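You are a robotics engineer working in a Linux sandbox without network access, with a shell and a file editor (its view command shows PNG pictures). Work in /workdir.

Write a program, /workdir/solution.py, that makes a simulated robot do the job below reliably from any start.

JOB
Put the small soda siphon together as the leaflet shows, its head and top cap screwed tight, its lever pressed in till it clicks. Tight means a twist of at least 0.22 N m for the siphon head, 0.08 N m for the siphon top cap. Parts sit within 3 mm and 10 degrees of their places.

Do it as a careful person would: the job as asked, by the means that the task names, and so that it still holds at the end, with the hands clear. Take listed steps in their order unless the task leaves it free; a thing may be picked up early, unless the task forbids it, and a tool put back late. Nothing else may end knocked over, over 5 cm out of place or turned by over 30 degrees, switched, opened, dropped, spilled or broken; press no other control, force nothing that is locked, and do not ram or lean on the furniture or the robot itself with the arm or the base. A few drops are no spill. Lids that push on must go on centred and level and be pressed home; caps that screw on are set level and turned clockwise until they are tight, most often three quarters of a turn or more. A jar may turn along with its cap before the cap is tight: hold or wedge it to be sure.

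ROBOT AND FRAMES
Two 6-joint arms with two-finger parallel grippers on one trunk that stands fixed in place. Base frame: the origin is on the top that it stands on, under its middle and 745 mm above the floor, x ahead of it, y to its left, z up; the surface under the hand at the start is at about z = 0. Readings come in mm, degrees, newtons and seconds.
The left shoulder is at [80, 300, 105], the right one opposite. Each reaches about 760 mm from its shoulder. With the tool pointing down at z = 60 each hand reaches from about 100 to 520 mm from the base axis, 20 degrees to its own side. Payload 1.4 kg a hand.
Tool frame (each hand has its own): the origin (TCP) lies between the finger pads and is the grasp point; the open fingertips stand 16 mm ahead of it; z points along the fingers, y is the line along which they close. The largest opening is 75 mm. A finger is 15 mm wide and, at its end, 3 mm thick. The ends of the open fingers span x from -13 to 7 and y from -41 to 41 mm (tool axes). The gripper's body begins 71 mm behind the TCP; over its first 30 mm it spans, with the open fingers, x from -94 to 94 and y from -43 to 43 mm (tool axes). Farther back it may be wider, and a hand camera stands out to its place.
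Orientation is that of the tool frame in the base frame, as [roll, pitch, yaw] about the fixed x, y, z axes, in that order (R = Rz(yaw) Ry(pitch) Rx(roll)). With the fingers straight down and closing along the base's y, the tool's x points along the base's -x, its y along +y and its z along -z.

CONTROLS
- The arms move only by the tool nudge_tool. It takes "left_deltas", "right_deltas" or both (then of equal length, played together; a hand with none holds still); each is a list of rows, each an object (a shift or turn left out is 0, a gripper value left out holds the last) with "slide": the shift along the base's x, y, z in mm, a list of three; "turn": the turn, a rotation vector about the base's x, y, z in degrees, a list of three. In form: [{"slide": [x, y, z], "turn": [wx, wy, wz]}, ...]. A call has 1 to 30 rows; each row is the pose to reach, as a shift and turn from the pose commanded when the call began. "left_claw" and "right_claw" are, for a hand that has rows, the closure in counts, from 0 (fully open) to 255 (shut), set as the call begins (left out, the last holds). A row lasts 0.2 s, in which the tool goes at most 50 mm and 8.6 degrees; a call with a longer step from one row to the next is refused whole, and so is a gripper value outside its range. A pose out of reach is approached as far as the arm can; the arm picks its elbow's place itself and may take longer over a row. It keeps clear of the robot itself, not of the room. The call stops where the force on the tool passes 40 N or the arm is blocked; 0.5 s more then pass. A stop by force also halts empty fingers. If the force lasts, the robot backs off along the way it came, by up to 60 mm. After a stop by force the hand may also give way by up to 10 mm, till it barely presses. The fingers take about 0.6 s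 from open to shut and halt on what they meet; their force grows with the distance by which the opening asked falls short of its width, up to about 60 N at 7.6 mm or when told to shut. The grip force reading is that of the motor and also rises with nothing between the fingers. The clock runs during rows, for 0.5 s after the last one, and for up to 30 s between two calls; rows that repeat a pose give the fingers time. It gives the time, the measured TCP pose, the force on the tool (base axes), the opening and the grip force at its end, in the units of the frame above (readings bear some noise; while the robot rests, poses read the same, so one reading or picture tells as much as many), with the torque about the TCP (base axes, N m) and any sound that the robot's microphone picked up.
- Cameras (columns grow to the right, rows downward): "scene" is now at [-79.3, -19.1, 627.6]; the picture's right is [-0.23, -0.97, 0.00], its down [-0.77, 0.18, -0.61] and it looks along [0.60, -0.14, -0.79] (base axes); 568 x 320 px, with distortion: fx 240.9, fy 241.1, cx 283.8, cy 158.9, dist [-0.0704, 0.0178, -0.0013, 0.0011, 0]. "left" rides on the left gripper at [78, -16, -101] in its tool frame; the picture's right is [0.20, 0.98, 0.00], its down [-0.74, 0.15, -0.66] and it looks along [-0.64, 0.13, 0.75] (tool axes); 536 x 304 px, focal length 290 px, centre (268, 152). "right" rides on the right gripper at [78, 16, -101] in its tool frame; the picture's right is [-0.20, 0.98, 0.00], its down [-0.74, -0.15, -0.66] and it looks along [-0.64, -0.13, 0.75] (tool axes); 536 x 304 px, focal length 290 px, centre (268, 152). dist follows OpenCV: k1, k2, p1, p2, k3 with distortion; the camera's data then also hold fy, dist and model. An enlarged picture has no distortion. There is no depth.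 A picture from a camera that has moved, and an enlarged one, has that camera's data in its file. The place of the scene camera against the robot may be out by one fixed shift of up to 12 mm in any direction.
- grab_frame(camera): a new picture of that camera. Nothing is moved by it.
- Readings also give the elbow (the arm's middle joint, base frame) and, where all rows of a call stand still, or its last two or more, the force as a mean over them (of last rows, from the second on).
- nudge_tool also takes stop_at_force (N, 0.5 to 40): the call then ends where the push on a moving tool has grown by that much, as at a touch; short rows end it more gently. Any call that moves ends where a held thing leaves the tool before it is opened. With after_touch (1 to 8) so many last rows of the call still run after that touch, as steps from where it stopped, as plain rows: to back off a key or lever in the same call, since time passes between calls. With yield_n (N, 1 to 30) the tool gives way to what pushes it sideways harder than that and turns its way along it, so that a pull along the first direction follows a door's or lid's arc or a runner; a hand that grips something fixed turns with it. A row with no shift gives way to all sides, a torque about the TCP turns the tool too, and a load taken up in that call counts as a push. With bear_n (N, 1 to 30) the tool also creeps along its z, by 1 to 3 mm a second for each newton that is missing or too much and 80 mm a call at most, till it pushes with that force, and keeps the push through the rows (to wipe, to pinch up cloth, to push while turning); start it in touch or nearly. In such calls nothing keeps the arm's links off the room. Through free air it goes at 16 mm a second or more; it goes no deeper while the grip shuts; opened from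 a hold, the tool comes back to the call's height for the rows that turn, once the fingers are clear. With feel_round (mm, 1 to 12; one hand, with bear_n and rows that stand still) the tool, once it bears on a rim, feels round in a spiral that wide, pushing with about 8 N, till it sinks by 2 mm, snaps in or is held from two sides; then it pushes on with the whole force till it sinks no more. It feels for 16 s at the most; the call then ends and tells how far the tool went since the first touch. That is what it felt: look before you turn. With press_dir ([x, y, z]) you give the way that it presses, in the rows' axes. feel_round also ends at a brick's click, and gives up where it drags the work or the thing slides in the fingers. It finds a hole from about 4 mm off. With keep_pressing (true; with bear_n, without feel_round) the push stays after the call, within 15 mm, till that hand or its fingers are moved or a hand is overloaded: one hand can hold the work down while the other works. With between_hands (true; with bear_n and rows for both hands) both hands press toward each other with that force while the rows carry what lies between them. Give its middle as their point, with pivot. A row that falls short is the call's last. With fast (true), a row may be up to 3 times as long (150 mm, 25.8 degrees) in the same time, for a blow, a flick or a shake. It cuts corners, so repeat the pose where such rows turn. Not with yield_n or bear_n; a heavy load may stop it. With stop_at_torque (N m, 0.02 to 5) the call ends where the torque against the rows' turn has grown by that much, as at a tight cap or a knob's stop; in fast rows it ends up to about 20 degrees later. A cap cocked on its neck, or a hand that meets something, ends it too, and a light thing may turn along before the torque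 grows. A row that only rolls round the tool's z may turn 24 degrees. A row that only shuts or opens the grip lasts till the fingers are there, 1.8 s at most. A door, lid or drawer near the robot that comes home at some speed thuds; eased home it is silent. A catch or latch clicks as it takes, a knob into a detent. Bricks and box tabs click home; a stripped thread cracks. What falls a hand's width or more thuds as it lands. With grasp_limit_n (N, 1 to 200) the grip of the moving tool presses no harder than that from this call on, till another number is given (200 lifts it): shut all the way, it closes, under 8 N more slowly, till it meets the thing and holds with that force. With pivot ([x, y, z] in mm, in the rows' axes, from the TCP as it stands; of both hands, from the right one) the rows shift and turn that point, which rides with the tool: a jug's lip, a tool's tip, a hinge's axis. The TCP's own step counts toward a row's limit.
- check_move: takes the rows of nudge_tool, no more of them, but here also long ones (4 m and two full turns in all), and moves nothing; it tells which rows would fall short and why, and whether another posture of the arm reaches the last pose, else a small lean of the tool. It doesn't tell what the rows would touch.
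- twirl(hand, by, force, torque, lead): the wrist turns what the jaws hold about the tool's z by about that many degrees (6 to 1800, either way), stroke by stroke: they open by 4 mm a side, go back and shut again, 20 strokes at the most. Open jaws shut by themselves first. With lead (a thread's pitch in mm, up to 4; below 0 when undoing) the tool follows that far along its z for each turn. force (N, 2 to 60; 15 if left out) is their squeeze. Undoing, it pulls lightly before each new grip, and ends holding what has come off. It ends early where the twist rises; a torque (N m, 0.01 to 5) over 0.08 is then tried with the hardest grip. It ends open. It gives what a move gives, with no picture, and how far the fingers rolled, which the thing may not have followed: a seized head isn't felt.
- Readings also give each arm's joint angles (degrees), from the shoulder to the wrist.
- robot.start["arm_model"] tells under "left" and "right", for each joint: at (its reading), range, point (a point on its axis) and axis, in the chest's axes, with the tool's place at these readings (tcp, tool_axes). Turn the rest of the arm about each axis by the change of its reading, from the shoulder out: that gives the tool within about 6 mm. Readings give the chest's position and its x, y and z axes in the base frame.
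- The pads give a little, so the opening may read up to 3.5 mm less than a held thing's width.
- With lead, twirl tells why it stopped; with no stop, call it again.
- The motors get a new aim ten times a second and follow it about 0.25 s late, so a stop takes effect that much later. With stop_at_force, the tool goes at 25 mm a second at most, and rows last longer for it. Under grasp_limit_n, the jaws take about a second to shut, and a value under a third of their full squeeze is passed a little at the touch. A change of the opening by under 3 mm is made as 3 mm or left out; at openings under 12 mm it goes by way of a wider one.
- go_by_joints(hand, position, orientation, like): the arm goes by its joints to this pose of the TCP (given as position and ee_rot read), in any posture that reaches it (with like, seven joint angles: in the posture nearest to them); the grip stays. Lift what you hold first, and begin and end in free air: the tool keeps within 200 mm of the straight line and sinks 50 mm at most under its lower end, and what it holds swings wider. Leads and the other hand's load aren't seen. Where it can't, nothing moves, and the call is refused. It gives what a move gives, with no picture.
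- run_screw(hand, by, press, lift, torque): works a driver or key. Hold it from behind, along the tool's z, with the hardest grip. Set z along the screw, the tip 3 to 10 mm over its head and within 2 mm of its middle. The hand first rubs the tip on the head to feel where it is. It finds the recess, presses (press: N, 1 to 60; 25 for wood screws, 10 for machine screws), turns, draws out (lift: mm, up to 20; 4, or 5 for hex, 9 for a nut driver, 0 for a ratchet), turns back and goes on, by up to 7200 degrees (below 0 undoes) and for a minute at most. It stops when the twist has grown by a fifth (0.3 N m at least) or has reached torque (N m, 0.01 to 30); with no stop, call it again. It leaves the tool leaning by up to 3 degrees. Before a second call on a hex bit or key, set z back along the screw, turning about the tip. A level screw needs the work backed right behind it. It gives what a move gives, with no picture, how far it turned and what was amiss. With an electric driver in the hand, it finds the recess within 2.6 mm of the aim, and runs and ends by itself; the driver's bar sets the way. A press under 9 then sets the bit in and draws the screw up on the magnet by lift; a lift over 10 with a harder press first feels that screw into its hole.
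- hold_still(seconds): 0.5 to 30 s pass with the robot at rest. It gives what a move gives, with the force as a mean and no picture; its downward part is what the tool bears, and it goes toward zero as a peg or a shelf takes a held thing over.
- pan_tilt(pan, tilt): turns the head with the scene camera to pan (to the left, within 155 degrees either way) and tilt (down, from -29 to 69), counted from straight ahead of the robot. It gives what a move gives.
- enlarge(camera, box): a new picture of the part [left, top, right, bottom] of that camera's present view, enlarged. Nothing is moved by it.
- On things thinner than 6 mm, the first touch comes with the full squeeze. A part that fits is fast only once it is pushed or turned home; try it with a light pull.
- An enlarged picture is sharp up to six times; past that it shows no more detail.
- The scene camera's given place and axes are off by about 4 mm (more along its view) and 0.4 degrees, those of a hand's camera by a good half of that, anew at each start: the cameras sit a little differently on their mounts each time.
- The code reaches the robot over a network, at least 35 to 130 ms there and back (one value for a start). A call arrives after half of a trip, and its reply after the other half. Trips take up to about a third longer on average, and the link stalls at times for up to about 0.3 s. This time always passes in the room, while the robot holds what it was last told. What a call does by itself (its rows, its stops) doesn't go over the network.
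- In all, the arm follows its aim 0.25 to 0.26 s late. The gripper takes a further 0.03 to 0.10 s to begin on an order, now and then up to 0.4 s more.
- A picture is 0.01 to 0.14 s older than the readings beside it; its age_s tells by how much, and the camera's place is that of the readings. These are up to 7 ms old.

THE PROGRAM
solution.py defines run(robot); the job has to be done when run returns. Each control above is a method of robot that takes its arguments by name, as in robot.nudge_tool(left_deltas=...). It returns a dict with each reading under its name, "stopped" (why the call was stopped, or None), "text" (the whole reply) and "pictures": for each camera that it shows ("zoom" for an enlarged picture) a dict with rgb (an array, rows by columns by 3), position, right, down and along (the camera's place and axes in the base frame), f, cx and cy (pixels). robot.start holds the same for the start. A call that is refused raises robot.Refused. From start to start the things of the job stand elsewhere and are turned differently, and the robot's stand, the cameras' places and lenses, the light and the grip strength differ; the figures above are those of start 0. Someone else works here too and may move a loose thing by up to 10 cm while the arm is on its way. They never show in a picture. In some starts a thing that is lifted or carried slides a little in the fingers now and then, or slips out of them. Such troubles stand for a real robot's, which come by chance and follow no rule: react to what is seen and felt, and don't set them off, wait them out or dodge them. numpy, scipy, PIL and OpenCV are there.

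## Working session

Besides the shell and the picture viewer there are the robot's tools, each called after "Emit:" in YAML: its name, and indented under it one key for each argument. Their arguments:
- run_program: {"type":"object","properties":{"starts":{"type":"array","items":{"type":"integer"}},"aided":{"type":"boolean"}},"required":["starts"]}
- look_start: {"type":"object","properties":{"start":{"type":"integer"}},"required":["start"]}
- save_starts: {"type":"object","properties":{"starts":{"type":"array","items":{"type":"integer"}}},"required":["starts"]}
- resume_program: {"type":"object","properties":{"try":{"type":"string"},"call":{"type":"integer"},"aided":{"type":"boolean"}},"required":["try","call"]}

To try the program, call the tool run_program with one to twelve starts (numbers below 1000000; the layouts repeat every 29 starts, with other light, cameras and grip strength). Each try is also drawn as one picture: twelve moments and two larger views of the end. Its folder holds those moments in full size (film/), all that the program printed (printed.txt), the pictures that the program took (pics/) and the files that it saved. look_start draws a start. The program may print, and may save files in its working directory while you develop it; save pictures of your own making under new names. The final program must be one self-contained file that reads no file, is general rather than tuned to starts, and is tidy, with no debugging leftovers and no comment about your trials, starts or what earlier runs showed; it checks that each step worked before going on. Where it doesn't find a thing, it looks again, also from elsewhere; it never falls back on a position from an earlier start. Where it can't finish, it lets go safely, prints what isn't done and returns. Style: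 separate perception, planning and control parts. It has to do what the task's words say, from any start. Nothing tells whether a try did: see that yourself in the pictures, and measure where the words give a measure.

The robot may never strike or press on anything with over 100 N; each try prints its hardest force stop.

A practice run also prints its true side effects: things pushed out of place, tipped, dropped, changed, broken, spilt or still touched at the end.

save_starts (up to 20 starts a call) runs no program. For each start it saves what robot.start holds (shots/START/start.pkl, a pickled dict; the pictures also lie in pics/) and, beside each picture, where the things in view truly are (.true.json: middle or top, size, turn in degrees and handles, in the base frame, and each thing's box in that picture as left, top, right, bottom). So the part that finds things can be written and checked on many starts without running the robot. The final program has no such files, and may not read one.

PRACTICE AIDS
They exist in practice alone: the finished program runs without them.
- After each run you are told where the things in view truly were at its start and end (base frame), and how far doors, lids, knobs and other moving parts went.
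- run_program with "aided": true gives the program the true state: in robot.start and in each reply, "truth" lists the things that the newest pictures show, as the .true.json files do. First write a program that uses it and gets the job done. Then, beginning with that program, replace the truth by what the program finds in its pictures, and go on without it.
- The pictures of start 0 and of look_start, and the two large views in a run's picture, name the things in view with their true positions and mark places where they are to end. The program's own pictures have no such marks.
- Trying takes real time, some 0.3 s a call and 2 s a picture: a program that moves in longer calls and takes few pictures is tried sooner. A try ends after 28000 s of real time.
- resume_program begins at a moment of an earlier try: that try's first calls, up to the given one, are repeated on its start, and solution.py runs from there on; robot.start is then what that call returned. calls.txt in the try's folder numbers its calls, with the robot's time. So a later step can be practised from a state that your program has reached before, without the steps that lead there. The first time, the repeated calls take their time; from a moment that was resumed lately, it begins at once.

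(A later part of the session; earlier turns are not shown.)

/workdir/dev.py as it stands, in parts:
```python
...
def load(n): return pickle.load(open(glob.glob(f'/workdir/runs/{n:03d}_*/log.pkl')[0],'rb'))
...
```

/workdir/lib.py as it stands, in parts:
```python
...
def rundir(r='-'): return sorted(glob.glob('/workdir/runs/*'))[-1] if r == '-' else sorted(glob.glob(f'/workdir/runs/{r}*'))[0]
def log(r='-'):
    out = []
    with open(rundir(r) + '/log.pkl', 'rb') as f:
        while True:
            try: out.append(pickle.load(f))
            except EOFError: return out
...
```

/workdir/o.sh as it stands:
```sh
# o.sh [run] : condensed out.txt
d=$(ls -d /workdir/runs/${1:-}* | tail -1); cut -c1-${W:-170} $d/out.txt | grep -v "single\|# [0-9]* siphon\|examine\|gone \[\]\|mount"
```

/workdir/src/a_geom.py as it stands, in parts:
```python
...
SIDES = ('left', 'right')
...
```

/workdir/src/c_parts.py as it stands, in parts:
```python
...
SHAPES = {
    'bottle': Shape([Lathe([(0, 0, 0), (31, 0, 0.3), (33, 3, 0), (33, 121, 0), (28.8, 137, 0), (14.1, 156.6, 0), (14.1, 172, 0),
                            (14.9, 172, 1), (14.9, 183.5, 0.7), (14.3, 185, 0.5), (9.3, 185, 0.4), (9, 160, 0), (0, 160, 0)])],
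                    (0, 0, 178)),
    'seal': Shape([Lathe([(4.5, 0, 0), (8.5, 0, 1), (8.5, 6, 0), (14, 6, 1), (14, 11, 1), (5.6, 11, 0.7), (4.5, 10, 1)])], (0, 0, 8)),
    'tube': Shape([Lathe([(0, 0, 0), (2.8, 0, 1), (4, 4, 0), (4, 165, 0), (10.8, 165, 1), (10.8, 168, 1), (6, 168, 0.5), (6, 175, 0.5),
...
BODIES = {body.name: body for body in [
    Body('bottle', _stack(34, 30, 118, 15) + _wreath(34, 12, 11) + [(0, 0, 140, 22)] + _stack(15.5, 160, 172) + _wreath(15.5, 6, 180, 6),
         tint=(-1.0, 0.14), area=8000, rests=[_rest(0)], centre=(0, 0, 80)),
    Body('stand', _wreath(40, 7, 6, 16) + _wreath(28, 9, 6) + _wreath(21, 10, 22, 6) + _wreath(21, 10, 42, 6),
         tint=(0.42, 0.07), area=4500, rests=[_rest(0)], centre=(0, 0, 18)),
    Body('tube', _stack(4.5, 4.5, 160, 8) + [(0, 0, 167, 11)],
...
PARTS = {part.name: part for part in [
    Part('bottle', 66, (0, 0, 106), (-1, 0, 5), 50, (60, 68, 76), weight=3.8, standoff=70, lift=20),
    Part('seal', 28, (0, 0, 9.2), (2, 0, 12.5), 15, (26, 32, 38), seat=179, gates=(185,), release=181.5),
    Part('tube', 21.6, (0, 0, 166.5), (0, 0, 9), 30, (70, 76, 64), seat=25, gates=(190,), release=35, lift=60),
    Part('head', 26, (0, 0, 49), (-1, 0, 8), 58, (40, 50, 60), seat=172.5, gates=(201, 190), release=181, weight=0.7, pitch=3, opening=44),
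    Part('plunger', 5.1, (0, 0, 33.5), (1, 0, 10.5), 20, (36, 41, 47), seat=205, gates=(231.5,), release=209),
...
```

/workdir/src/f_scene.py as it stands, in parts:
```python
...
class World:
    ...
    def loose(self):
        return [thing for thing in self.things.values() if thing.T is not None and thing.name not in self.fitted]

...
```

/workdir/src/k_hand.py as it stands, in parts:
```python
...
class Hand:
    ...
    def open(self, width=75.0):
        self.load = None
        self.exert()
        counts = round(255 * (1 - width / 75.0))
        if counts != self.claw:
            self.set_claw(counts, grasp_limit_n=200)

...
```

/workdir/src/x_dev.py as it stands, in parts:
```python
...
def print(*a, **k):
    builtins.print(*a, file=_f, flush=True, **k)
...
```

```bash
cd /workdir && W=150 sh o.sh 052_start3 | tail -90
```

```text
  # 135 sight bottle 0.68 n132 [234.27  -9.39  -1.25] axis [ 0.07 -0.98]
  # 136 sight bottle 0.57 n179 [229.67  -5.25   1.07] axis [ 0.56 -2.22]
  hover 0 [  1.21  -0.81 249.94]
   compare [-1.86 -0.43  0.6 ] [-0.01  0.25 -0.23] [0.62 0.58]
  foot [ -0.65  -1.24 250.54] bias [-1.8  -0.43  0.6 ]
  hover 0 [  0.35   1.03 245.13]
   compare [ 0.75 -0.38 -0.43] [ 0.34 -0.34  0.26] [0.63 0.65]
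  foot [  1.1    0.65 244.7 ] bias [-1.13 -0.88  0.17]
  hover 4 [ -0.09  -0.2  245.7 ]
descend 238 foot [  0.22   0.43 237.44] t697.3 right p [230.86 -18.28 260.32] lag [-0.05  1.15 -1.  ] E [-0.01 -0.09  0.55 -0.03] F [1.9 1.5 1.7] M [-
descend 227 foot [  0.12   0.85 226.3 ] t698.7 right p [230.73 -17.89 249.16] lag [-0.24  1.59 -1.1 ] E [-0.08 -0.24  0.64 -0.02] F [2.4 2.5 4.9] M [-
  # 146 seated spring 0.50 n146 [233.03 -14.91 223.08] axis [-0.49  0.1 ]
seated spring (array([0.2 , 0.07, 0.08]), array([-0.49,  0.1 ]))
===== STEP 9 put the cap in place: call 506 clock 704.9 real 588 cpu 61
  # 147 sight cap 0.90 n169 [ 248.74 -363.88   -1.45] axis [0.54 0.21]
approach cap right 8 merit 42 lean 38 [  1.63 -11.4  140.7   52.68  36.    93.73]
  # 148 sight cap 0.61 n208 [ 246.36 -363.68   -0.9 ] axis [0.93 0.36]
  # 149 sight cap 0.61 n227 [ 248.95 -363.4    -0.59] axis [0.52 0.35]
at grasp t722.0 right p [ 248.11 -358.35   22.42] lag [-0.15  0.35  0.16] E [ 0.33 -0.42 -0.61  0.07] F [-0.4 -0.3 -0.5] M [0.   0.01 0.03] w 50.4 0.1
lifted t726.4 right p [ 247.35 -358.61   46.93] lag [-0.84  0.39 -0.99] E [0.03 0.15 0.44 0.01] F [-1.  -0.1 -2. ] M [-0.02 -0.02  0.02] w 32.7 16.6 N
  # 150 inspect cap 0.64 n192 [ 247.57 -363.12   24.67] axis [0.49 0.85]
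   in hand change [ 0.37 -0.81 -0.28] [ 0.09  0.01 -0.28]
  # 151 inspect cap 0.71 n189 [234.83 -14.62 259.53] axis [-0.29  0.06]
   in hand change [ 0.02  0.32 -0.02] [-0.18  0.02  0.5 ]
  # 152 sight bottle 0.59 n186 [235.06  -6.44  -1.02] axis [-0.28 -1.68]
  # 153 sight bottle 0.55 n246 [230.42  -7.23   0.27] axis [ 0.63 -1.88]
  hover 0 [  0.81  -0.83 249.32]
   compare [-0.09 -0.39 -0.41] [-0.94  0.39 -0.01] [0.59 0.65]
  foot [  0.72  -1.23 248.92] bias [ 0.03 -0.1  -0.41]
  hover 0 [  0.41  -0.99 246.33]
   compare [-0.31  0.04  0.22] [ 0.11 -0.09  0.  ] [0.63 0.62]
  foot [  0.1   -0.96 246.56] bias [-0.31 -0.1  -0.19]
  hover 0 [ -0.15   0.32 245.01]
descend 238 foot [ -0.64  -0.45 237.25] t753.4 right p [230.29 -18.96 259.97] lag [-0.29 -0.62 -1.03] E [-0.03  0.31  0.32  0.01] F [0.8 2.6 5.1] M [-
descend 235.5 foot [ -0.24   0.24 235.15] t754.4 right p [230.7  -18.27 257.88] lag [ 0.44 -0.14 -0.62] E [-0.02  0.36  0.3  -0.  ] F [0.  0.1 0.5] M 
  hover 0 [ -0.33   0.57 234.14]
   compare [ 0.22 -0.44 -0.25] [-0.17 -0.14  0.01] [0.6  0.72]
  foot [ -0.11   0.13 233.89] bias [-0.13 -0.48 -0.44]
  hover 0 [  0.33   0.24 233.69]
descend 228.5 foot [ -0.16   0.33 230.51] t764.3 right p [230.45 -18.19 253.39] lag [-0.45  0.36  3.65] E [ 0.42  0.75 -1.17  0.  ] F [1.7 0.7 2.4] M 
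  hover 0 [  0.25  -0.24 234.12]
descend 228.5 foot [ -0.08  -0.   228.58] t768.3 right p [230.56 -18.27 251.51] lag [-0.31  0.23 -0.61] E [-0.15  0.05  0.31  0.03] F [2.2 2.  4.5] M 
  # 167 seated cap 0.65 n188 [232.93 -14.81 228.37] axis [0.04 0.18]
seated cap (array([ 0.05, -0.24, -0.13]), array([0.04, 0.18]))
===== STEP 10 screw the cap tight: call 560 clock 773.9 real 648 cpu 73
  # 168 sight bottle 0.67 n400 [233.95 -13.29  -0.86] axis [-0.22 -0.4 ]
holding t786.5 right p [234.37 -23.13 114.96] lag [ 0.87 -0.57 -0.1 ] E [-0.29  1.46 -0.21 -0.07] F [3.3 2.1 0.2] M [-0.15  0.05 -0.04] w 65.7 33.9 No
  # 169 sight bottle 0.59 n299 [235.85  -9.1    0.15] axis [-0.13 -0.35]
stroke cap h 228.4 span 95 short -0.4 twist 0.05 own 0.15 E 0.01 holder -0.02 w 33.3
stroke cap h 228.0 span 95 short -0.4 twist 0.01 own 0.07 E 0.01 holder 0.02 w 33.0
stroke cap h 227.6 span 95 short -0.2 twist 0.03 own 0.07 E -0.04 holder 0.03 w 32.7
stroke cap h 227.2 span 95 short -0.5 twist 0.03 own 0.12 E 0.04 holder 0.00 w 32.4
stroke cap h 226.8 span 95 short -0.0 twist 0.06 own 0.04 E -0.08 holder -0.06 w 32.7
stroke cap h 226.4 span 95 short -0.2 twist -0.01 own 0.07 E 0.03 holder 0.06 w 33.0
stroke cap h 226.0 span 95 short -0.1 twist 0.06 own 0.09 E -0.08 holder 0.00 w 33.3
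stroke cap h 225.6 span 95 short 0.4 twist 0.09 own 0.04 E -0.18 holder -0.05 w 33.0
stroke cap h 225.2 span 95 short -0.3 twist 0.05 own 0.12 E 0.01 holder -0.03 w 32.7
stroke cap h 224.8 span 95 short -0.1 twist 0.08 own 0.12 E -0.10 holder -0.02 w 32.4
stroke cap h 224.4 span 95 short -0.1 twist 0.03 own 0.05 E -0.07 holder 0.03 w 32.7
stroke cap h 224.0 span 95 short 1.5 twist 0.41 own 0.49 E -0.48 holder -0.26 w 33.3
stroke cap h 224.0 span 95 short 1.4 twist 0.41 own 0.50 E -0.48 holder -0.24 w 33.3
  STOPPED 667 stopped in row 20 (left hand): the held thing left the tool; the commanded pose is now the measured one
stroke cap h 224.0 span 95 short 2.8 twist -0.04 own -0.10 E 0.00 holder 0.01 w 11.7
Trouble: the left hand is held back
  # 170 sight bottle 0.66 n421 [234.57 -15.15  -0.78] axis [-0.12 -0.2 ]
holding t1014.6 right p [234.82 -22.99 114.21] lag [-0.68  0.85  0.1 ] E [ 0.19 -2.18  0.67  0.07] F [0.9 0.9 0.2] M [ 0.   -0.07  0.03] w 65.7 34.0 N
  # 171 sight bottle 0.60 n325 [235.28  -9.82   0.15] axis [-0.16 -0.6 ]
Trouble: the left hand is held back
  # 172 sight bottle 0.66 n417 [234.62 -15.76  -1.11] axis [-0.05 -0.13]
holding t1047.1 right p [234.68 -22.86 116.09] lag [-0.6   0.62  0.  ] E [ 0.31 -1.81  0.48  0.1 ] F [-0.9 -2.8 -0.7] M [ 0.02 -0.05  0.08] w 65.7 33.
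  # 173 sight bottle 0.59 n328 [236.42  -9.54  -0.18] axis [-0.1  -0.52]
stroke cap h 224.0 span 95 short 2.2 twist 0.41 own 0.42 E -0.57 holder -0.25 w 33.3
  STOPPED 741 stopped in row 20 (left hand): the held thing left the tool; the commanded pose is now the measured one
stroke cap h 224.0 span 95 short 1.5 twist -0.02 own -0.07 E 0.00 holder -0.01 w 1.8
Trouble: the left hand is held back
  # 174 sight bottle 0.66 n416 [234.32 -15.53  -0.32] axis [ 0.06 -0.21]
holding t1116.9 right p [235.43 -23.79 115.14] lag [0.29 1.45 0.4 ] E [ 2.13 -3.71 -0.06  0.57] F [0.  1.4 0.3] M [ 0.13 -0.07  0.01] w 65.7 33.7 None
  # 175 sight bottle 0.60 n340 [236.    -9.72   0.39] axis [ 0.13 -0.13]
  STOPPED 779 stopped in row 21 (left hand): the held thing left the tool; the commanded pose is now the measured one
stroke cap h 224.0 span 95 short -1.6 twist -0.01 own -0.05 E 0.00 holder -0.01 w 0.9
Trouble: the left hand is held back
  # 176 sight bottle 0.65 n385 [233.96 -14.63  -0.22] axis [0.86 0.69]
holding t1165.5 right p [237.21 -17.89 114.99] lag [0.05 3.4  0.4 ] E [ 3.55 -7.84 -0.23  0.95] F [ 0.2 -1.9  0.9] M [-0.09  0.03  0.05] w 66.0 33.5 N
  # 177 sight bottle 0.57 n328 [237.85  -7.36   1.11] axis [0.95 1.03]
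Trouble: the left hand is held back
  # 178 sight bottle 0.66 n385 [233.96 -12.37   0.9 ] axis [1.46 1.19]
holding t1198.6 right p [238.63 -16.02 115.13] lag [0.15 2.78 0.4 ] E [ 2.68 -6.5   0.35  0.75] F [ 0.  -0.9 -0.2] M [-0.03 -0.05  0.02] w 65.7 33.3 N
  # 179 sight bottle 0.56 n324 [234.86  -6.37   1.38] axis [1.99 0.24]
Trouble: the left hand is held back
Not done: screw the cap tight; take the hands clear
```

```bash
cd /workdir && for s in 1 3 4 5 6 8 9 10 11; do echo "== $s"; grep "stroke head" runs/052_start$s/out.txt | tail -6 | cut -c1-110; done; ls runs/052_start3; sed -n 1,200p runs/052_start3/printed.txt | head -20
```

```text
== 1
stroke head h 172.5 span 100 short 2.1 twist 0.45 own 0.34 E -0.63 holder -0.37 w 25.2
stroke head h 172.5 span 100 short 14.4 twist 0.00 own 0.01 E 0.00 holder 0.00 w 0.0
stroke head h 172.5 span 100 short 11.9 twist 0.02 own 0.04 E 0.00 holder -0.02 w 0.0
stroke head h 172.5 span 100 short 1.6 twist 0.48 own 0.51 E -0.61 holder -0.31 w 24.1
stroke head h 172.5 span 100 short 1.6 twist 0.44 own 0.51 E -0.55 holder -0.26 w 24.1
stroke head h 172.5 span 100 short 1.3 twist 0.39 own 0.48 E -0.48 holder -0.22 w 24.1
== 3
stroke head h 172.5 span 95 short 2.9 twist 0.57 own 0.55 E -0.77 holder -0.39 w 24.3
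stroke head h 172.5 span 95 short 2.4 twist 0.53 own 0.54 E -0.69 holder -0.37 w 24.3
stroke head h 172.5 span 95 short 2.3 twist 0.56 own 0.58 E -0.69 holder -0.42 w 24.0
stroke head h 172.5 span 100 short 2.9 twist 0.71 own 0.82 E -0.80 holder -0.52 w 25.2
stroke head h 172.5 span 100 short 3.2 twist 0.68 own 0.67 E -0.85 holder -0.52 w 25.2
stroke head h 172.5 span 100 short 3.3 twist 0.75 own 0.70 E -0.95 holder -0.61 w 25.2
== 4
stroke head h 172.5 span 95 short 2.1 twist 0.46 own 0.46 E -0.53 holder -0.40 w 25.2
stroke head h 172.5 span 95 short 2.5 twist 0.52 own 0.52 E -0.67 holder -0.38 w 25.2
stroke head h 172.5 span 95 short 2.2 twist 0.47 own 0.40 E -0.58 holder -0.42 w 25.2
stroke head h 172.5 span 95 short -0.1 twist 0.00 own 0.03 E -0.09 w 24.5
stroke head h 172.5 span 95 short -0.1 twist 0.00 own 0.00 E -0.08 w 24.8
stroke head h 172.5 span 80 short 0.4 twist 0.00 own 0.11 E -0.17 w 24.8
== 5
stroke head h 175.5 span 95 short 0.9 twist 0.14 own 0.05 E -0.33 holder -0.05 w 24.9
stroke head h 174.8 span 95 short 0.5 twist 0.10 own 0.02 E -0.27 holder -0.01 w 25.1
stroke head h 174.0 span 95 short 0.4 twist 0.10 own -0.02 E -0.27 holder -0.05 w 24.3
stroke head h 173.2 span 95 short 2.5 twist 0.47 own 0.33 E -0.74 holder -0.33 w 24.1
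stroke head h 172.5 span 95 short 2.0 twist 0.38 own 0.34 E -0.57 holder -0.22 w 24.3
stroke head h 172.5 span 95 short 2.1 twist 0.33 own 0.27 E -0.45 holder -0.28 w 24.9
== 6
stroke head h 172.5 span 90 short 2.5 twist 0.55 own 0.47 E -0.74 holder -0.45 w 25.2
stroke head h 172.5 span 90 short 2.6 twist 0.54 own 0.46 E -0.75 holder -0.41 w 25.2
stroke head h 172.5 span 90 short 2.8 twist 0.64 own 0.66 E -0.82 holder -0.44 w 25.2
stroke head h 172.5 span 90 short 0.4 twist 0.00 own -0.03 E -0.17 w 25.0
stroke head h 172.5 span 90 short -0.1 twist 0.00 own 0.03 E -0.05 w 25.2
stroke head h 172.5 span 90 short 0.5 twist 0.00 own 0.11 E -0.11 w 25.0
== 8
stroke head h 174.3 span 90 short -0.4 twist 0.08 own 0.14 E -0.05 holder -0.04 w 25.0
stroke head h 173.5 span 90 short -0.1 twist 0.09 own 0.11 E -0.15 holder -0.01 w 24.2
stroke head h 172.8 span 90 short -0.3 twist 0.05 own 0.05 E -0.10 holder -0.01 w 25.0
stroke head h 172.5 span 90 short 1.6 twist 0.40 own 0.33 E -0.49 holder -0.37 w 25.1
stroke head h 172.5 span 90 short 1.9 twist 0.52 own 0.43 E -0.67 holder -0.45 w 25.2
stroke head h 172.5 span 90 short 2.7 twist 0.64 own 0.57 E -0.85 holder -0.50 w 25.2
== 9
stroke head h 174.1 span 85 short 0.3 twist 0.06 own -0.01 E -0.15 holder -0.05 w 24.9
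stroke head h 173.4 span 85 short 0.2 twist 0.09 own 0.11 E -0.12 holder -0.04 w 25.3
stroke head h 172.7 span 85 short 1.2 twist 0.29 own 0.30 E -0.39 holder -0.19 w 24.9
stroke head h 172.5 span 85 short 1.7 twist 0.35 own 0.31 E -0.49 holder -0.24 w 24.9
stroke head h 172.5 span 85 short 1.6 twist 0.38 own 0.36 E -0.49 holder -0.28 w 24.9
stroke head h 172.5 span 51 short -0.2 twist 0.00 own 0.15 E -0.10 w 24.9
== 10
stroke head h 174.0 span 105 short -0.5 twist 0.01 own 0.05 E 0.01 holder 0.01 w 25.2
stroke head h 173.1 span 105 short 2.2 twist 0.52 own 0.52 E -0.75 holder -0.30 w 24.8
stroke head h 172.5 span 105 short 1.9 twist 0.51 own 0.47 E -0.68 holder -0.39 w 24.8
stroke head h 172.5 span 105 short 1.8 twist 0.57 own 0.59 E -0.68 holder -0.43 w 24.8
stroke head h 172.5 span 105 short 0.6 twist 0.00 own 0.08 E -0.26 w 24.4
stroke head h 172.5 span 46 short 0.8 twist 0.00 own 0.09 E -0.19 w 24.8
== 11
stroke head h 172.5 span 95 short 2.2 twist 0.48 own 0.51 E -0.52 holder -0.42 w 25.0
stroke head h 172.5 span 95 short 2.1 twist 0.60 own 0.76 E -0.51 holder -0.53 w 24.6
stroke head h 172.5 span 95 short 0.4 twist 0.41 own 0.52 E -0.41 holder -0.29 w 23.0
stroke head h 172.5 span 95 short 1.9 twist 0.49 own 0.59 E -0.56 holder -0.32 w 24.6
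stroke head h 172.5 span 95 short 1.7 twist 0.43 own 0.44 E -0.50 holder -0.36 w 24.6
stroke head h 172.5 span 80 short 0.0 twist 0.00 own 0.06 E -0.07 w 25.0
calls.txt
ck_1.pkl
ck_10.pkl
ck_2.pkl
ck_3.pkl
ck_4.pkl
ck_5.pkl
ck_6.pkl
ck_7.pkl
ck_8.pkl
ck_9.pkl
film
film.png
log.pkl
out.txt
pics
printed.txt
solution.py
tr
Trouble: the head cannot be seen on the siphon
  STOPPED 667 stopped in row 20 (left hand): the held thing left the tool; the commanded pose is now the measu
Trouble: the left hand is held back
Trouble: the left hand is held back
  STOPPED 741 stopped in row 20 (left hand): the held thing left the tool; the commanded pose is now the measu
Trouble: the left hand is held back
  STOPPED 779 stopped in row 21 (left hand): the held thing left the tool; the commanded pose is now the measu
Trouble: the left hand is held back
Trouble: the left hand is held back
Trouble: the left hand is held back
Not done: screw the cap tight; take the hands clear
```

```bash
cd /workdir && cat lib.py; W=170 sh o.sh 052_start1 | sed -n '/STEP 7/,$p' | head -60
```

```text
import glob, pickle, os, numpy as np
_src = ''.join(open(f).read() for f in sorted(glob.glob('/workdir/src/[a-w]_*.py')))
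exec(_src)
np.set_printoptions(precision=2, suppress=True, linewidth=200)
def trace(*a, **k): pass
def rundir(r='-'): return sorted(glob.glob('/workdir/runs/*'))[-1] if r == '-' else sorted(glob.glob(f'/workdir/runs/{r}*'))[0]
def log(r='-'):
    out = []
    with open(rundir(r) + '/log.pkl', 'rb') as f:
        while True:
            try: out.append(pickle.load(f))
            except EOFError: return out
def tview(r, n):
    d = pickle.load(open(f'{rundir(r)}/tr/{n:03d}.pkl', 'rb'))
    v = View(dict(rgb=d['rgb'], f=d['f'][0], fy=d['f'][1], cx=d['centre'][0] + .5, cy=d['centre'][1] + .5, dist=d['dist']), d['frame'])
    return v, d
```

```bash
cd /workdir && cat src/g_collide.py
```

```text
# =====================================================================================
# Planning: the arms as balls, the things round them as distance functions
# =====================================================================================

LINK_BALLS = [
    [(0, 0, 60, 40), (0, 0, 110, 34), (0, 0, 160, 34), (0, 0, 210, 42), (0, 0, 264, 50)],
    [(-55, 0, 10, 48), (-60, 0, 60, 40), (-60, 0, 110, 32), (-60, 0, 155, 30), (-60, 0, 200, 32), (-60, 0, 245, 42)],
    [(-10, 0, 35, 30), (-55, 0, 40, 28), (-62, 0, 74, 40)],
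    [(0, 0, 0, 33), (0, 0, 35, 31), (0, 0, 60, 30)],
]
FIRST_WRIST_BALL = len(LINK_BALLS[0]) + len(LINK_BALLS[1])
FIRST_HAND_BALL = sum(len(b) for b in LINK_BALLS)


def hand_balls(side, opening):
    """The gripper with its camera, in the tool's frame."""
    balls = [(x, y, -82, 20) for x in (-76, -44, -12) for y in (-26, 0, 26)]
    beside = -1 if side == 'left' else 1
    balls += [(x, beside * (x + 44) / 7.5, -112, r) for x, r in ((5, 14), (30, 13), (55, 13), (84, 20))]
    for s in (-1, 1):
        finger = [(x, 15, -55, 14) for x in (-79, -55, -30, -6)]
        finger += [(-47, 9, -38, 10), (-26, 9, -36, 11), (-3, 9, -36, 10), (-30, 5, -21, 7), (-15, 5, -20, 7), (0, 5, -20, 7)]
        finger += [(-17, 3, -6, 5), (-7, 3, -6, 5), (2, 3, -6, 5), (-10, 2, 4, 4), (3, 2, 4, 4), (-4, 1.5, 13, 2.5), (4.5, 1.5, 13, 2.5)]
        balls += [(x, s * (opening / 2 + y), z, r) for x, y, z, r in finger]
    return np.array(balls, float)


def moved_balls(T, balls):
    return np.c_[apply(T, balls[:, :3]), balls[:, 3]]


def _turns(angles, axis):
    c, s = np.cos(np.radians(angles)), np.sin(np.radians(angles))
    i, j = (axis + 1) % 3, (axis + 2) % 3
    R = np.zeros((len(angles), 3, 3))
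    R[:, axis, axis], R[:, i, i], R[:, j, j], R[:, i, j], R[:, j, i] = 1, c, c, -s, s
    return R


def arm_balls(model, joints, hand):
    """Centres (postures x balls x 3) and radii of an arm's balls, with those of its hand and load."""
    side, q = model.side, np.atleast_2d(joints) + model.offsets
    swing = _turns(q[:, 0], 2)
    R = [swing @ _turns(q[:, 1:k].sum(1), 1) for k in (2, 3, 4)]
    R.append(R[2] @ _turns(q[:, 4], 0) @ _turns(q[:, 5], 2))
    p = [ARM_BASE[side] + SHOULDER_OUT * swing[:, :, 0]]
    for turn, step in zip(R, ((0, 0, UPPER_ARM), (-60, 0, 245), (0, 0, WRIST_LINK), WRIST_TO_TCP)):
        p.append(p[-1] + turn @ np.array(step, float))
    groups = [np.array(b, float) for b in LINK_BALLS] + [moved_balls(model.tool, hand)]
    centres = [at[:, None] + b[:, :3] @ turn.transpose(0, 2, 1) for at, turn, b in zip(p, R + R[-1:], groups)]
    return apply(model.base, np.concatenate(centres, 1)), np.concatenate([b[:, 3] for b in groups])


class Column:
    """An upright cylinder."""

    def __init__(self, at, radius, top, foot=-50.0):
        self.at, self.radius, self.top, self.foot = np.array(at[:2], float), radius, top, foot

    def distance(self, p):
        out = np.hypot(p[..., 0] - self.at[0], p[..., 1] - self.at[1]) - self.radius
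        up = np.maximum(p[..., 2] - self.top, self.foot - p[..., 2])
        return np.where((out > 0) & (up > 0), np.hypot(out, up), np.maximum(out, up))


class Planes:
    """A convex solid, given by its faces' outward normals and offsets."""

    def __init__(self, planes, T=None):
        self.planes = np.array(planes, float).reshape(-1, 4) @ (np.eye(4) if T is None else inv(T))

    def distance(self, p):
        return (p @ self.planes[:, :3].T + self.planes[:, 3]).max(-1)


class Slab:
    def __init__(self, middle, halves):
        self.middle, self.halves = np.array(middle, float), np.array(halves, float)

    def distance(self, p):
        beyond = np.abs(p - self.middle) - self.halves
        return np.linalg.norm(np.maximum(beyond, 0), axis=-1) + np.minimum(beyond.max(-1), 0)


class Balls:
    def __init__(self, balls):
        balls = np.array(balls, float)
        self.centres, self.radii = balls[:, :3], balls[:, 3]

    def distance(self, p):
        flat = p.reshape(-1, 3)
        square = (flat * flat).sum(1)[:, None] - 2 * flat @ self.centres.T + (self.centres ** 2).sum(1)
        return (np.sqrt(np.maximum(square, 0)) - self.radii).min(1).reshape(p.shape[:-1])

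    def hides(self, points, eye):
        lengths = np.linalg.norm(points - eye, axis=1)[:, None]
        along = (points - eye) / lengths @ (self.centres - eye).T
        beside = ((self.centres - eye) ** 2).sum(1) - along ** 2
        return np.any((beside < self.radii ** 2) & (along > self.radii) & (along < lengths - self.radii), 1)


TRUNK = [Column((0, 0), 48, 60), Balls([(-z / 8, 0, z, 32) for z in range(60, 660, 30)])]
BASE_COLUMN = {side: Column(ARM_BASE[side], 50, 140) for side in SIDES}
BASE_BLOCKS = [Slab(ARM_BASE[side] * (1, 1, 0), (36, 102, 55)) for side in SIDES]


def self_clearance(side, centres, radii):
    """How far an arm's wrist and hand stay from its own base and upper arm."""
    ends, sizes = centres[:, FIRST_WRIST_BALL + 1:], radii[FIRST_WRIST_BALL + 1:]
    upper = len(LINK_BALLS[0])
    between = np.linalg.norm(ends[:, :, None] - centres[:, None, :upper], axis=3) - radii[:upper]
    return (np.minimum(between.min(2), BASE_COLUMN[side].distance(ends)) - sizes).min(1)


def swing_radius(joints):
    """How far the wrist is in front of the axis about which the arm swings. Near that axis the arm cannot be steered."""
    upper, fore, link = np.radians(np.cumsum(np.atleast_2d(joints)[:, 1:4], 1)).T
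    return SHOULDER_OUT + UPPER_ARM * np.sin(upper) + FOREARM * np.sin(fore - math.radians(FOREARM_BEND)) + WRIST_LINK * np.sin(link)


class Space:
    """What one arm, with the balls of its hand and load, has to keep clear of. Obstacles come as (obstacle, margin)."""

    def __init__(self, model, hand, obstacles):
        self.model, self.hand, self.obstacles = model, hand, obstacles

    def gaps(self, joints):
        """For each posture and obstacle: the free distance beyond the margin. The arm itself is the last obstacle."""
        centres, radii = arm_balls(self.model, joints, self.hand)
        found = [(obstacle.distance(centres) - radii).min(1) - margin for obstacle, margin in self.obstacles]
        own = np.minimum(self_clearance(self.model.side, centres, radii) - 11, swing_radius(joints) - 35)
        return np.stack(found + [own], 1)

    def clearance(self, joints):
        return self.gaps(joints).min(1)


JOINT_SWEEP = np.array([8.0, 8.0, 7.0, 4.5, 3.5, 2.5])


def between_joints(a, b, step=14.0):
    n = max(1, math.ceil(norm((b - a) * JOINT_SWEEP) / step))
    return a + (b - a) * np.linspace(0, 1, n + 1)[:, None]


def plan_path(space, start, goal, margin, effort=500):
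    """Corners of a path in the joints that keeps the margin, or near its ends as much as these do; None if there is none."""
    ends = np.array([start, goal])
    slack = np.minimum(space.gaps(ends), margin) - 2.0

    def free(a, b):
        q = between_joints(a, b)
        away = np.linalg.norm((q[:, None] - ends) * JOINT_SWEEP, axis=2)
        needed = np.minimum((slack + 0.08 * np.maximum(away - 20, 0)[:, :, None]).min(1), margin)
        return bool(np.all(space.gaps(q) >= needed))

    if free(start, goal):
        return [start, goal]
    rng = np.random.default_rng(int(abs(start.sum() * 100)))
    low, high = JOINT_LOW + 4, JOINT_HIGH - 4
    low[2] = 30.0
    trees = [([start], [-1]), ([goal], [-1])]

    def grow(tree, target, stride):
        nodes, parents = tree
        i = int(np.argmin(np.linalg.norm((np.array(nodes) - target) * JOINT_SWEEP, axis=1)))
        length = norm((target - nodes[i]) * JOINT_SWEEP)
        new = target if length <= stride else nodes[i] + (target - nodes[i]) * stride / length
        if not free(nodes[i], new):
            return None
        nodes.append(new)
        parents.append(i)
        return new

    def branch(tree):
        nodes, parents = tree
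        chain = [len(nodes) - 1]
        while parents[chain[-1]] >= 0:
            chain.append(parents[chain[-1]])
        return [nodes[i] for i in chain]

    for turn in range(effort):
        centre = start + (goal - start) * rng.random() + (0, -15, -10, 0, 0, 0)
        sample = np.clip(centre + rng.normal(size=6) * (15 + 0.12 * turn), low, high)
        new = grow(trees[turn % 2], sample, 260.0)
        if new is not None and grow(trees[1 - turn % 2], new, 1e9) is not None:
            path = branch(trees[0])[::-1] + branch(trees[1])[1:]
            for _ in range(25):
                dense = np.vstack([between_joints(a, b, 60.0)[:-1] for a, b in zip(path, path[1:])] + [goal])
                owner = np.concatenate([np.full(len(between_joints(a, b, 60.0)) - 1, k) for k, (a, b) in enumerate(zip(path, path[1:]))])
                i, j = np.sort(rng.integers(0, len(owner), 2))
                if owner[i] < owner[j] and free(dense[i], dense[j]):
                    path = path[:owner[i] + 1] + [dense[i], dense[j]] + path[owner[j] + 1:]
            return path
    return None
```

```bash
cd /workdir && W=170 sh o.sh 052_start1 | grep -n "STEP\|Trouble\|gone\|lever" | head -50; echo; W=170 sh o.sh 052_start5 | grep -n "STEP\|Trouble\|gone\|lever\|site" | head -50
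```

```text
1:===== STEP 0 look at the table: call 0 clock 0.0 real 0 cpu 0
5:  # 15 sight lever 0.81 n162 [274.92 100.9   -6.31] axis [ 0.43 -1.01]
8:  # 18 sight lever 0.61 n262 [281.9   98.69  -4.93] axis [-1.04 -1.24]
10:===== STEP 1 stand the bottle between the arms: call 31 clock 36.3 real 24 cpu 5
23:===== STEP 2 put the seal in place: call 52 clock 69.6 real 54 cpu 10
47:===== STEP 3 put the tube in place: call 105 clock 126.0 real 91 cpu 16
70:===== STEP 4 put the head in place: call 166 clock 194.1 real 133 cpu 19
84:Trouble: the head cannot be seen over the siphon
90:Trouble: the bottle is not where it was
93:  gone ['bottle']
97:Trouble: the bottle is not where it was
100:  gone ['bottle']
105:Trouble: the head cannot be seen over the siphon
111:Trouble: the bottle is not where it was
114:  gone ['bottle']
119:Trouble: the head cannot be seen over the siphon
124:Not done: put the head in place; screw the head tight; put the plunger in place; put the lever in place; put the spring in place; put the cap in place; screw the cap tigh

1:===== STEP 0 look at the table: call 0 clock 0.0 real 0 cpu 0
9:===== STEP 1 stand the bottle between the arms: call 41 clock 42.4 real 37 cpu 7
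10:site [260. -40.   0.] [163.68   0.07  -0.  ]
23:===== STEP 2 put the seal in place: call 65 clock 77.5 real 67 cpu 14
27:Trouble: the seal is not where it was
28:  gone ['seal', 'seal']
51:===== STEP 3 put the tube in place: call 113 clock 134.6 real 105 cpu 20
74:===== STEP 4 put the head in place: call 160 clock 187.8 real 143 cpu 24
85:Trouble: the left hand was stopped: stopped in row 9 (left hand): the held thing left the tool; the commanded pose is now the measured one
126:===== STEP 5 screw the head tight: call 267 clock 322.7 real 245 cpu 42
147:===== STEP 6 put the plunger in place: call 394 clock 542.4 real 480 cpu 47
171:===== STEP 7 put the lever in place: call 433 clock 589.5 real 512 cpu 53
172:lever merits [-99 -99 -99 -99 -99 -99 -99 -99 -99 -99 -99 -99 -99 -99 -99 -99 -99 -99 -99 -99 -99 -99 -99 -99 -99 -99 -99 -99 -99 -99 -99 -99 -99 -99 -99 -99]
173:Trouble: there is no way to grip the lever
174:lever merits [-99 -99 -99 -99 -99 -99 -99 -99 -99 -99 -99 -99 -99 -99 -99 -99 -99 -99 -99 -99 -99 -99 -99 -99 -99 -99 -99 -99 -99 -99 -99 -99 -99 -99 -99 -99]
175:Trouble: there is no way to grip the lever
176:lever merits [-99 -99 -99 -99 -99 -99 -99 -99 -99 -99 -99 -99 -99 -99 -99 -99 -99 -99 -99 -99 -99 -99 -99 -99 -99 -99 -99 -99 -99 -99 -99 -99 -99 -99 -99 -99]
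177:Trouble: there is no way to grip the lever
178:lever merits [-99 -99 -99 -99 -99 -99 -99 -99 -99 -99 -99 -99 -99 -99 -99 -99 -99 -99 -99 -99 -99 -99 -99 -99 -99 -99 -99 -99 -99 -99 -99 -99 -99 -99 -99 -99]
179:Trouble: there is no way to grip the lever
180:lever merits [-99 -99 -99 -99 -99 -99 -99 -99 -99 -99 -99 -99 -99 -99 -99 -99 -99 -99 -99 -99 -99 -99 -99 -99 -99 -99 -99 -99 -99 -99 -99 -99 -99 -99 -99 -99]
181:Trouble: there is no way to grip the lever
182:lever merits [-99 -99 -99 -99 -99 -99 -99 -99 -99 -99 -99 -99 -99 -99 -99 -99 -99 -99 -99 -99 -99 -99 -99 -99 -99 -99 -99 -99 -99 -99 -99 -99 -99 -99 -99 -99]
183:Trouble: there is no way to grip the lever
184:Not done: put the lever in place; put the spring in place; put the cap in place; screw the cap tight; take the hands clear
```

```bash
cd /workdir && cat > o.sh <<'E'
# o.sh [run] : condensed out.txt
d=/workdir/runs/$1; [ -n "$1" -a -d "$d" ] || d=$(ls -d /workdir/runs/${1:-}* | tail -1)
cut -c1-${W:-170} $d/out.txt | grep -v "single\|# [0-9]* siphon\|examine\|gone \[\]\|mount"
E
cat >> lib.py <<'E'
class _U(pickle.Unpickler):
    def persistent_load(s, k): return None if k[0] == 'robot' else {'cls': globals(), 'part': PARTS, 'body': BODIES, 'shape': SHAPES}[k[0]][k[1]]
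def ck(r, k): return _U(open(f'{rundir(r)}/ck_{k}.pkl', 'rb')).load()[0]
E
W=150 sh o.sh 052_start1 | grep -n "STEP\|Trouble\|gone\|lever" | head -30; W=150 sh o.sh 052_start12 | sed -n '/STEP 4/,$p' | head -40; grep -n "single\|siphon" runs/052_start12/out.txt | tail -30 | cut -c1-120
```

```text
1:===== STEP 0 look at the table: call 0 clock 0.0 real 0 cpu 0
7:===== STEP 1 stand the bottle between the arms: call 30 clock 37.6 real 30 cpu 5
21:===== STEP 2 put the seal in place: call 60 clock 82.1 real 66 cpu 13
50:===== STEP 3 put the tube in place: call 111 clock 136.9 real 111 cpu 20
73:===== STEP 4 put the head in place: call 163 clock 200.3 real 157 cpu 24
114:===== STEP 5 screw the head tight: call 235 clock 292.4 real 231 cpu 38
134:Trouble: the left hand is held back
136:Trouble: the right hand is held back
137:Trouble: the right hand fell short of its goal
147:===== STEP 6 put the plunger in place: call 424 clock 604.1 real 542 cpu 45
171:===== STEP 7 put the lever in place: call 466 clock 653.4 real 575 cpu 51
172:lever merits [ 32.  33.  33.  33.  31.  28. -99. -99. -99. -99. -99. -99. -99. -99. -99. -99. -99. -99. -99. -99. -99. -99. -99. -99. -99. -99. -99. -
173:  # 118 sight lever 0.64 n200 [148.87 -71.33  -0.73] axis [-0.61 -1.09]
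174:approach lever right 1 merit 27 lean 36 [ 73.76  -9.48 140.67  30.41  29.22  55.82]
175:  # 119 sight lever 0.18 n168 [128.   -77.2    2.55] axis [-0.85  4.88]
176:Trouble: the lever is not where it was
177:  gone ['lever']
178:lever merits [-99 -99 -99 -99 -99 -99 -99 -99 -99 -99 -99 -99 -99 -99 -99 -99 -99 -99 -99 -99 -99 -99 -99 -99 -99 -99 -99 -99 -99 -99 -99 -99 -99 -99 
179:Trouble: there is no way to grip the lever
180:lever merits [-99 -99 -99 -99 -99 -99 -99 -99 -99 -99 -99 -99 -99 -99 -99 -99 -99 -99 -99 -99 -99 -99 -99 -99 -99 -99 -99 -99 -99 -99 -99 -99 -99 -99 
181:Trouble: there is no way to grip the lever
182:lever merits [-99 -99 -99 -99 -99 -99 -99 -99 -99 -99 -99 -99 -99 -99 -99 -99 -99 -99 -99 -99 -99 -99 -99 -99 -99 -99 -99 -99 -99 -99 -99 -99 -99 -99 
183:Trouble: there is no way to grip the lever
184:lever merits [-99 -99 -99 -99 -99 -99 -99 -99 -99 -99 -99 -99 -99 -99 -99 -99 -99 -99 -99 -99 -99 -99 -99 -99 -99 -99 -99 -99 -99 -99 -99 -99 -99 -99 
185:Trouble: there is no way to grip the lever
186:lever merits [-99 -99 -99 -99 -99 -99 -99 -99 -99 -99 -99 -99 -99 -99 -99 -99 -99 -99 -99 -99 -99 -99 -99 -99 -99 -99 -99 -99 -99 -99 -99 -99 -99 -99 
187:Trouble: there is no way to grip the lever
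188:Not done: put the lever in place; put the spring in place; put the cap in place; screw the cap tight; take the hands clear
===== STEP 4 put the head in place: call 166 clock 194.1 real 133 cpu 19
  # 60 sight head 0.73 n336 [639.45 418.87  25.17] axis [-50.04 -24.14]
approach head left 8 merit 37 lean -64 [  7.23  38.92  82.79  19.93 -12.81 -13.5 ]
  # 61 sight head 0.71 n392 [639.58 418.74  26.29] axis [-50.01 -24.11]
  # 62 sight head 0.69 n528 [639.22 418.74  25.62] axis [-49.98 -24.31]
at grasp t211.5 left p [591.63 395.52  19.51] lag [ 1.88 -1.49  3.44] E [ 0.5   0.41 -0.88 -0.03] F [-6.8 -0.3 -0.3] M [ 0.01 -0.06 -0.06] w 43.9 0.1 
lifted t215.0 left p [591.14 395.68  39.3 ] lag [ 0.09  1.01 -4.61] E [-0.53 -0.3   2.09  0.02] F [-10.4  -1.4  -2.2] M [-0.01 -0.12  0.05] w 23.1 56.
  # 63 inspect head 0.24 n321 [643.78 420.37  39.52] axis [-49.98 -25.91]
  # 64 inspect head 0.65 n288 [638.8  419.82  31.61] axis [-49.63 -25.12]
   in hand change [ 1.66 -0.7  -1.95] [ 8.19 -0.03 10.79]
  # 65 inspect head 0.69 n382 [341.31 -41.55 215.76] axis [-2.01  0.09]
   in hand change [ 0.87  2.54 -0.54] [ 1.04 -0.2  -1.33]
  # 66 sight bottle 0.42 n357 [340.79 -44.16  -1.77] axis [-1.    0.66]
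  hover 0 [  1.12   1.23 206.27]
Trouble: the head cannot be seen over the siphon
  # 71 inspect head 0.68 n387 [338.6  -40.68 208.64] axis [ 0.06 -0.09]
   in hand change [ 2.54 -0.14 -1.33] [ 0.01 -0.04 -0.06]
  # 72 inspect head 0.68 n388 [337.88 -38.8  212.99] axis [0.37 0.08]
   in hand change [-2.23 -0.02  1.21] [-0.04  0.02  0.06]
  # 73 sight bottle 0.41 n331 [332.59 -41.08  -9.21] axis [ 2.01 -0.6 ]
Trouble: the bottle is not where it was
  # 74 inspect head 0.68 n386 [338.38 -39.27 211.47] axis [0.32 0.18]
   in hand change [ 2.22 -0.02 -1.2 ] [ 0.05 -0.02 -0.07]
  gone ['bottle']
  # 76 inspect head 0.67 n386 [331.93 -36.42 211.48] axis [ 0.43 -0.3 ]
   in hand change [ 0.04  0.03 -0.08] [ 0.01 -0.    0.  ]
  # 77 sight bottle 0.29 n258 [324.27 -33.94  -2.42] axis [ 2.76 -1.66]
Trouble: the bottle is not where it was
  # 78 inspect head 0.65 n386 [331.92 -36.36 210.17] axis [ 0.43 -0.06]
   in hand change [ 0.03 -0.02 -0.07] [ 0.    0.02 -0.  ]
  gone ['bottle']
  # 80 inspect head 0.68 n387 [335.51 -40.7  213.79] axis [0.19 0.04]
   in hand change [-2.41  0.    1.32] [-0.05  0.02  0.08]
  # 81 sight bottle 0.50 n239 [340.51 -42.01  -1.79] axis [-0.7   0.14]
  hover 1 [ -0.57   0.08 206.71]
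Trouble: the head cannot be seen over the siphon
  # 86 inspect head 0.69 n391 [336.97 -40.31 213.48] axis [0.34 0.05]
   in hand change [ 2.35 -0.1  -1.2 ] [ 0.04 -0.03 -0.06]
  # 87 inspect head 0.69 n387 [337.43 -41.88 213.08] axis [ 0.16 -0.15]
   in hand change [ 0.12 -0.04 -0.1 ] [-0.   -0.    0.01]
55:  # 37 single 0.75 n42 [338.19 -36.25 191.47] axis [0.27 0.25]
59:  # 38 siphon left 0.60 n218 [341.25 -41.73  -0.12] axis [-0.39  0.08]
60:  # 39 single 0.57 n205 [339.52 -41.69 187.11] axis [0.24 0.29]
61:  # 40 siphon right 0.63 n224 [341.76 -36.49  -0.33] axis [-0.24 -0.78]
62:  # 41 single 0.75 n159 [339.85 -42.07 187.29] axis [-0.43  0.03]
67:  # 42 siphon left 0.76 n192 [338.44 -40.2   -0.28] axis [ 0.51 -0.64]
84:  # 50 siphon right 0.76 n196 [342.03 -41.89  -0.31] axis [-0.13  0.04]
85:  # 51 single 0.91 n92 [342.87 -43.16 194.06] axis [0.1 1.6]
86:  # 52 siphon scene 0.70 n192 [338.5  -41.29  -1.29] axis [0.78 0.44]
87:  # 53 single 0.80 n100 [341.47 -44.1  195.26] axis [0.62 0.15]
91:  # 54 siphon right 0.76 n201 [342.02 -41.96  -0.25] axis [-0.11  0.08]
92:  # 55 single 0.90 n94 [342.47 -41.06 192.63] axis [0.36 0.96]
93:  # 56 siphon scene 0.68 n189 [340.01 -41.25  -2.73] axis [0.76 0.43]
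94:  # 57 single 0.82 n101 [342.07 -42.11 192.68] axis [ 0.25 -0.33]
100:  # 58 siphon left 0.63 n255 [337.86 -41.22  -0.23] axis [0.3 0.1]
118:  # 67 siphon left 0.53 n191 [333.88 -43.25   0.46] axis [0.93 0.41]
119:  # 68 single 0.78 n237 [338.9  -39.41 205.63] axis [ 0.22 -0.64]
120:  # 69 siphon left 0.53 n191 [333.97 -42.92   0.55] axis [0.87 0.37]
121:  # 70 single 0.77 n237 [339.01 -39.63 205.58] axis [ 0.2  -0.63]
122:Trouble: the head cannot be seen over the siphon
149:  # 82 siphon left 0.64 n135 [333.56 -42.83  -0.03] axis [1.31 0.31]
150:  # 83 single 0.73 n245 [336.95 -40.66 206.74] axis [ 0.37 -0.05]
151:  # 84 siphon left 0.64 n135 [333.39 -42.85   0.04] axis [1.36 0.31]
152:  # 85 single 0.73 n245 [336.95 -40.62 206.68] axis [ 0.38 -0.04]
153:Trouble: the head cannot be seen over the siphon
171:  # 93 siphon left 0.63 n141 [333.11 -42.4    0.62] axis [1.27 0.28]
172:  # 94 single 0.75 n240 [337.7  -40.65 205.64] axis [ 0.18 -0.29]
173:  # 95 siphon left 0.63 n142 [333.19 -42.77  -0.25] axis [1.33 0.39]
174:  # 96 single 0.75 n241 [337.41 -40.65 206.52] axis [ 0.18 -0.27]
175:Trouble: the head cannot be seen over the siphon
```

View /workdir/runs/052_start12/film.png

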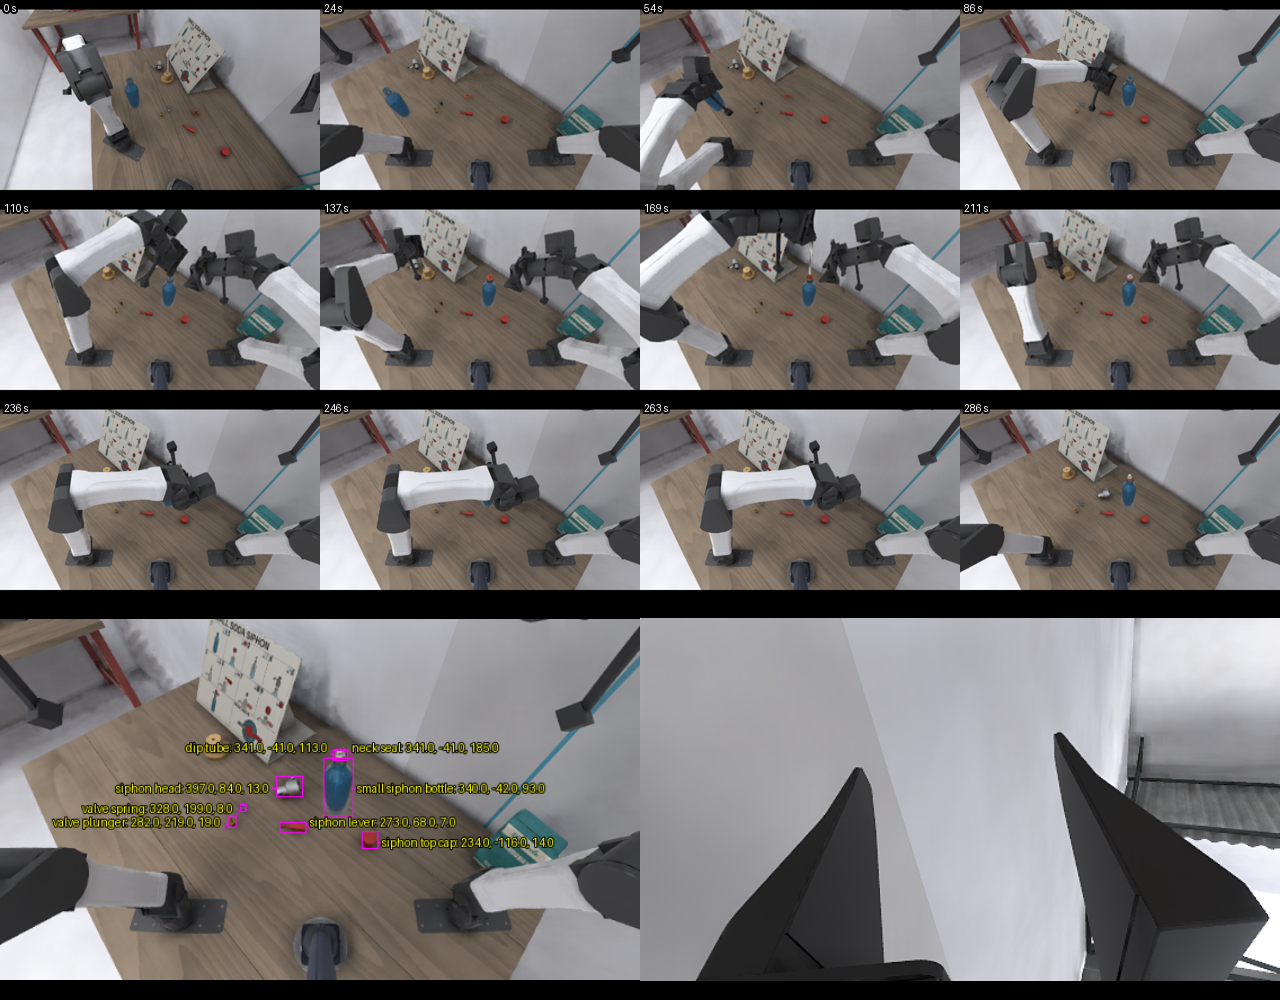

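```bash
cd /workdir && cat > t1.py <<'E'
from lib import *
m = ck('052_start12', 4); L = log('052_start12')
last = {s: [l for l in L if l['side'] == s][-1] for s in SIDES}
for l in L[-30:]: print(l['side'], l['t'], l['q'].round(), l['load'])
for t in m.world.loose(): print(t.name, t.T[:3, 3], t.doubt)
E
python3 t1.py
```

```text
left 234.7 [-75.  17.  84.  62. -61. 113.] head
right 236.1 [ 20. -14.  40.  79.  -0.  -0.] None
left 237.4 [-75.  20.  78.  70. -62. 106.] head
left 239.7 [-75.  20.  78.  69. -62. 106.] head
right 241.3 [ 20. -14.  40.  79.  -0.  -0.] None
left 242.6 [-76.  20.  78.  72. -62. 104.] head
left 244.7 [-76.  20.  78.  72. -62. 104.] head
right 246.1 [ 20. -14.  40.  79.  -0.  -0.] None
left 247.4 [-75.  21.  76.  71. -62. 105.] head
left 249.5 [-75.  25.  71.  77. -62. 100.] head
left 250.6 [-75.  25.  73.  76. -62. 100.] head
left 251.9 [-75.  25.  71.  78. -62. 100.] head
left 253.0 [-75.  25.  73.  76. -62. 100.] head
left 255.8 [-75.  25.  71.  78. -62. 100.] head
left 256.5 [-75.  25.  71.  78. -62. 100.] head
right 258.0 [ 20. -14.  40.  80.  -0.  -0.] None
left 259.1 [-75.  22.  76.  71. -62. 105.] head
left 261.2 [-75.  21.  77.  71. -62. 105.] head
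right 262.6 [ 20. -14.  40.  80.  -0.  -0.] None
left 264.0 [-75.  21.  76.  71. -62. 105.] head
left 265.9 [-75.  21.  76.  71. -62. 105.] head
left 267.1 [-75.  21.  78.  69. -62. 106.] head
left 269.8 [-75.  21.  77.  70. -62. 106.] head
left 275.0 [-24.   4. 121.  26.  29.  51.] head
left 277.3 [-23.   8. 121.  25.  31.  52.] head
left 278.6 [-23.   9. 121.  23.  31.  51.] head
left 279.4 [-23.   9. 122.  23.  31.  51.] head
left 280.4 [-23.   9. 122.  23.  31.  52.] None
left 282.1 [-19.   3. 118.  35.  33.  55.] None
left 286.4 [  0. -14.  39.  80.   0.   0.] None
bottle [341.2  -43.01   0.  ] 1.0
stand [534.16 309.12   0.  ] 1.0
head [636.52 417.87  26.5 ] 6.0
cap [ 232.99 -114.49    0.  ] 1.0
lever [278.03  94.98  -0.  ] 1.0
plunger [280.84 219.51  -0.  ] 6.0
spring [327.01 199.97   0.  ] 6.0
```

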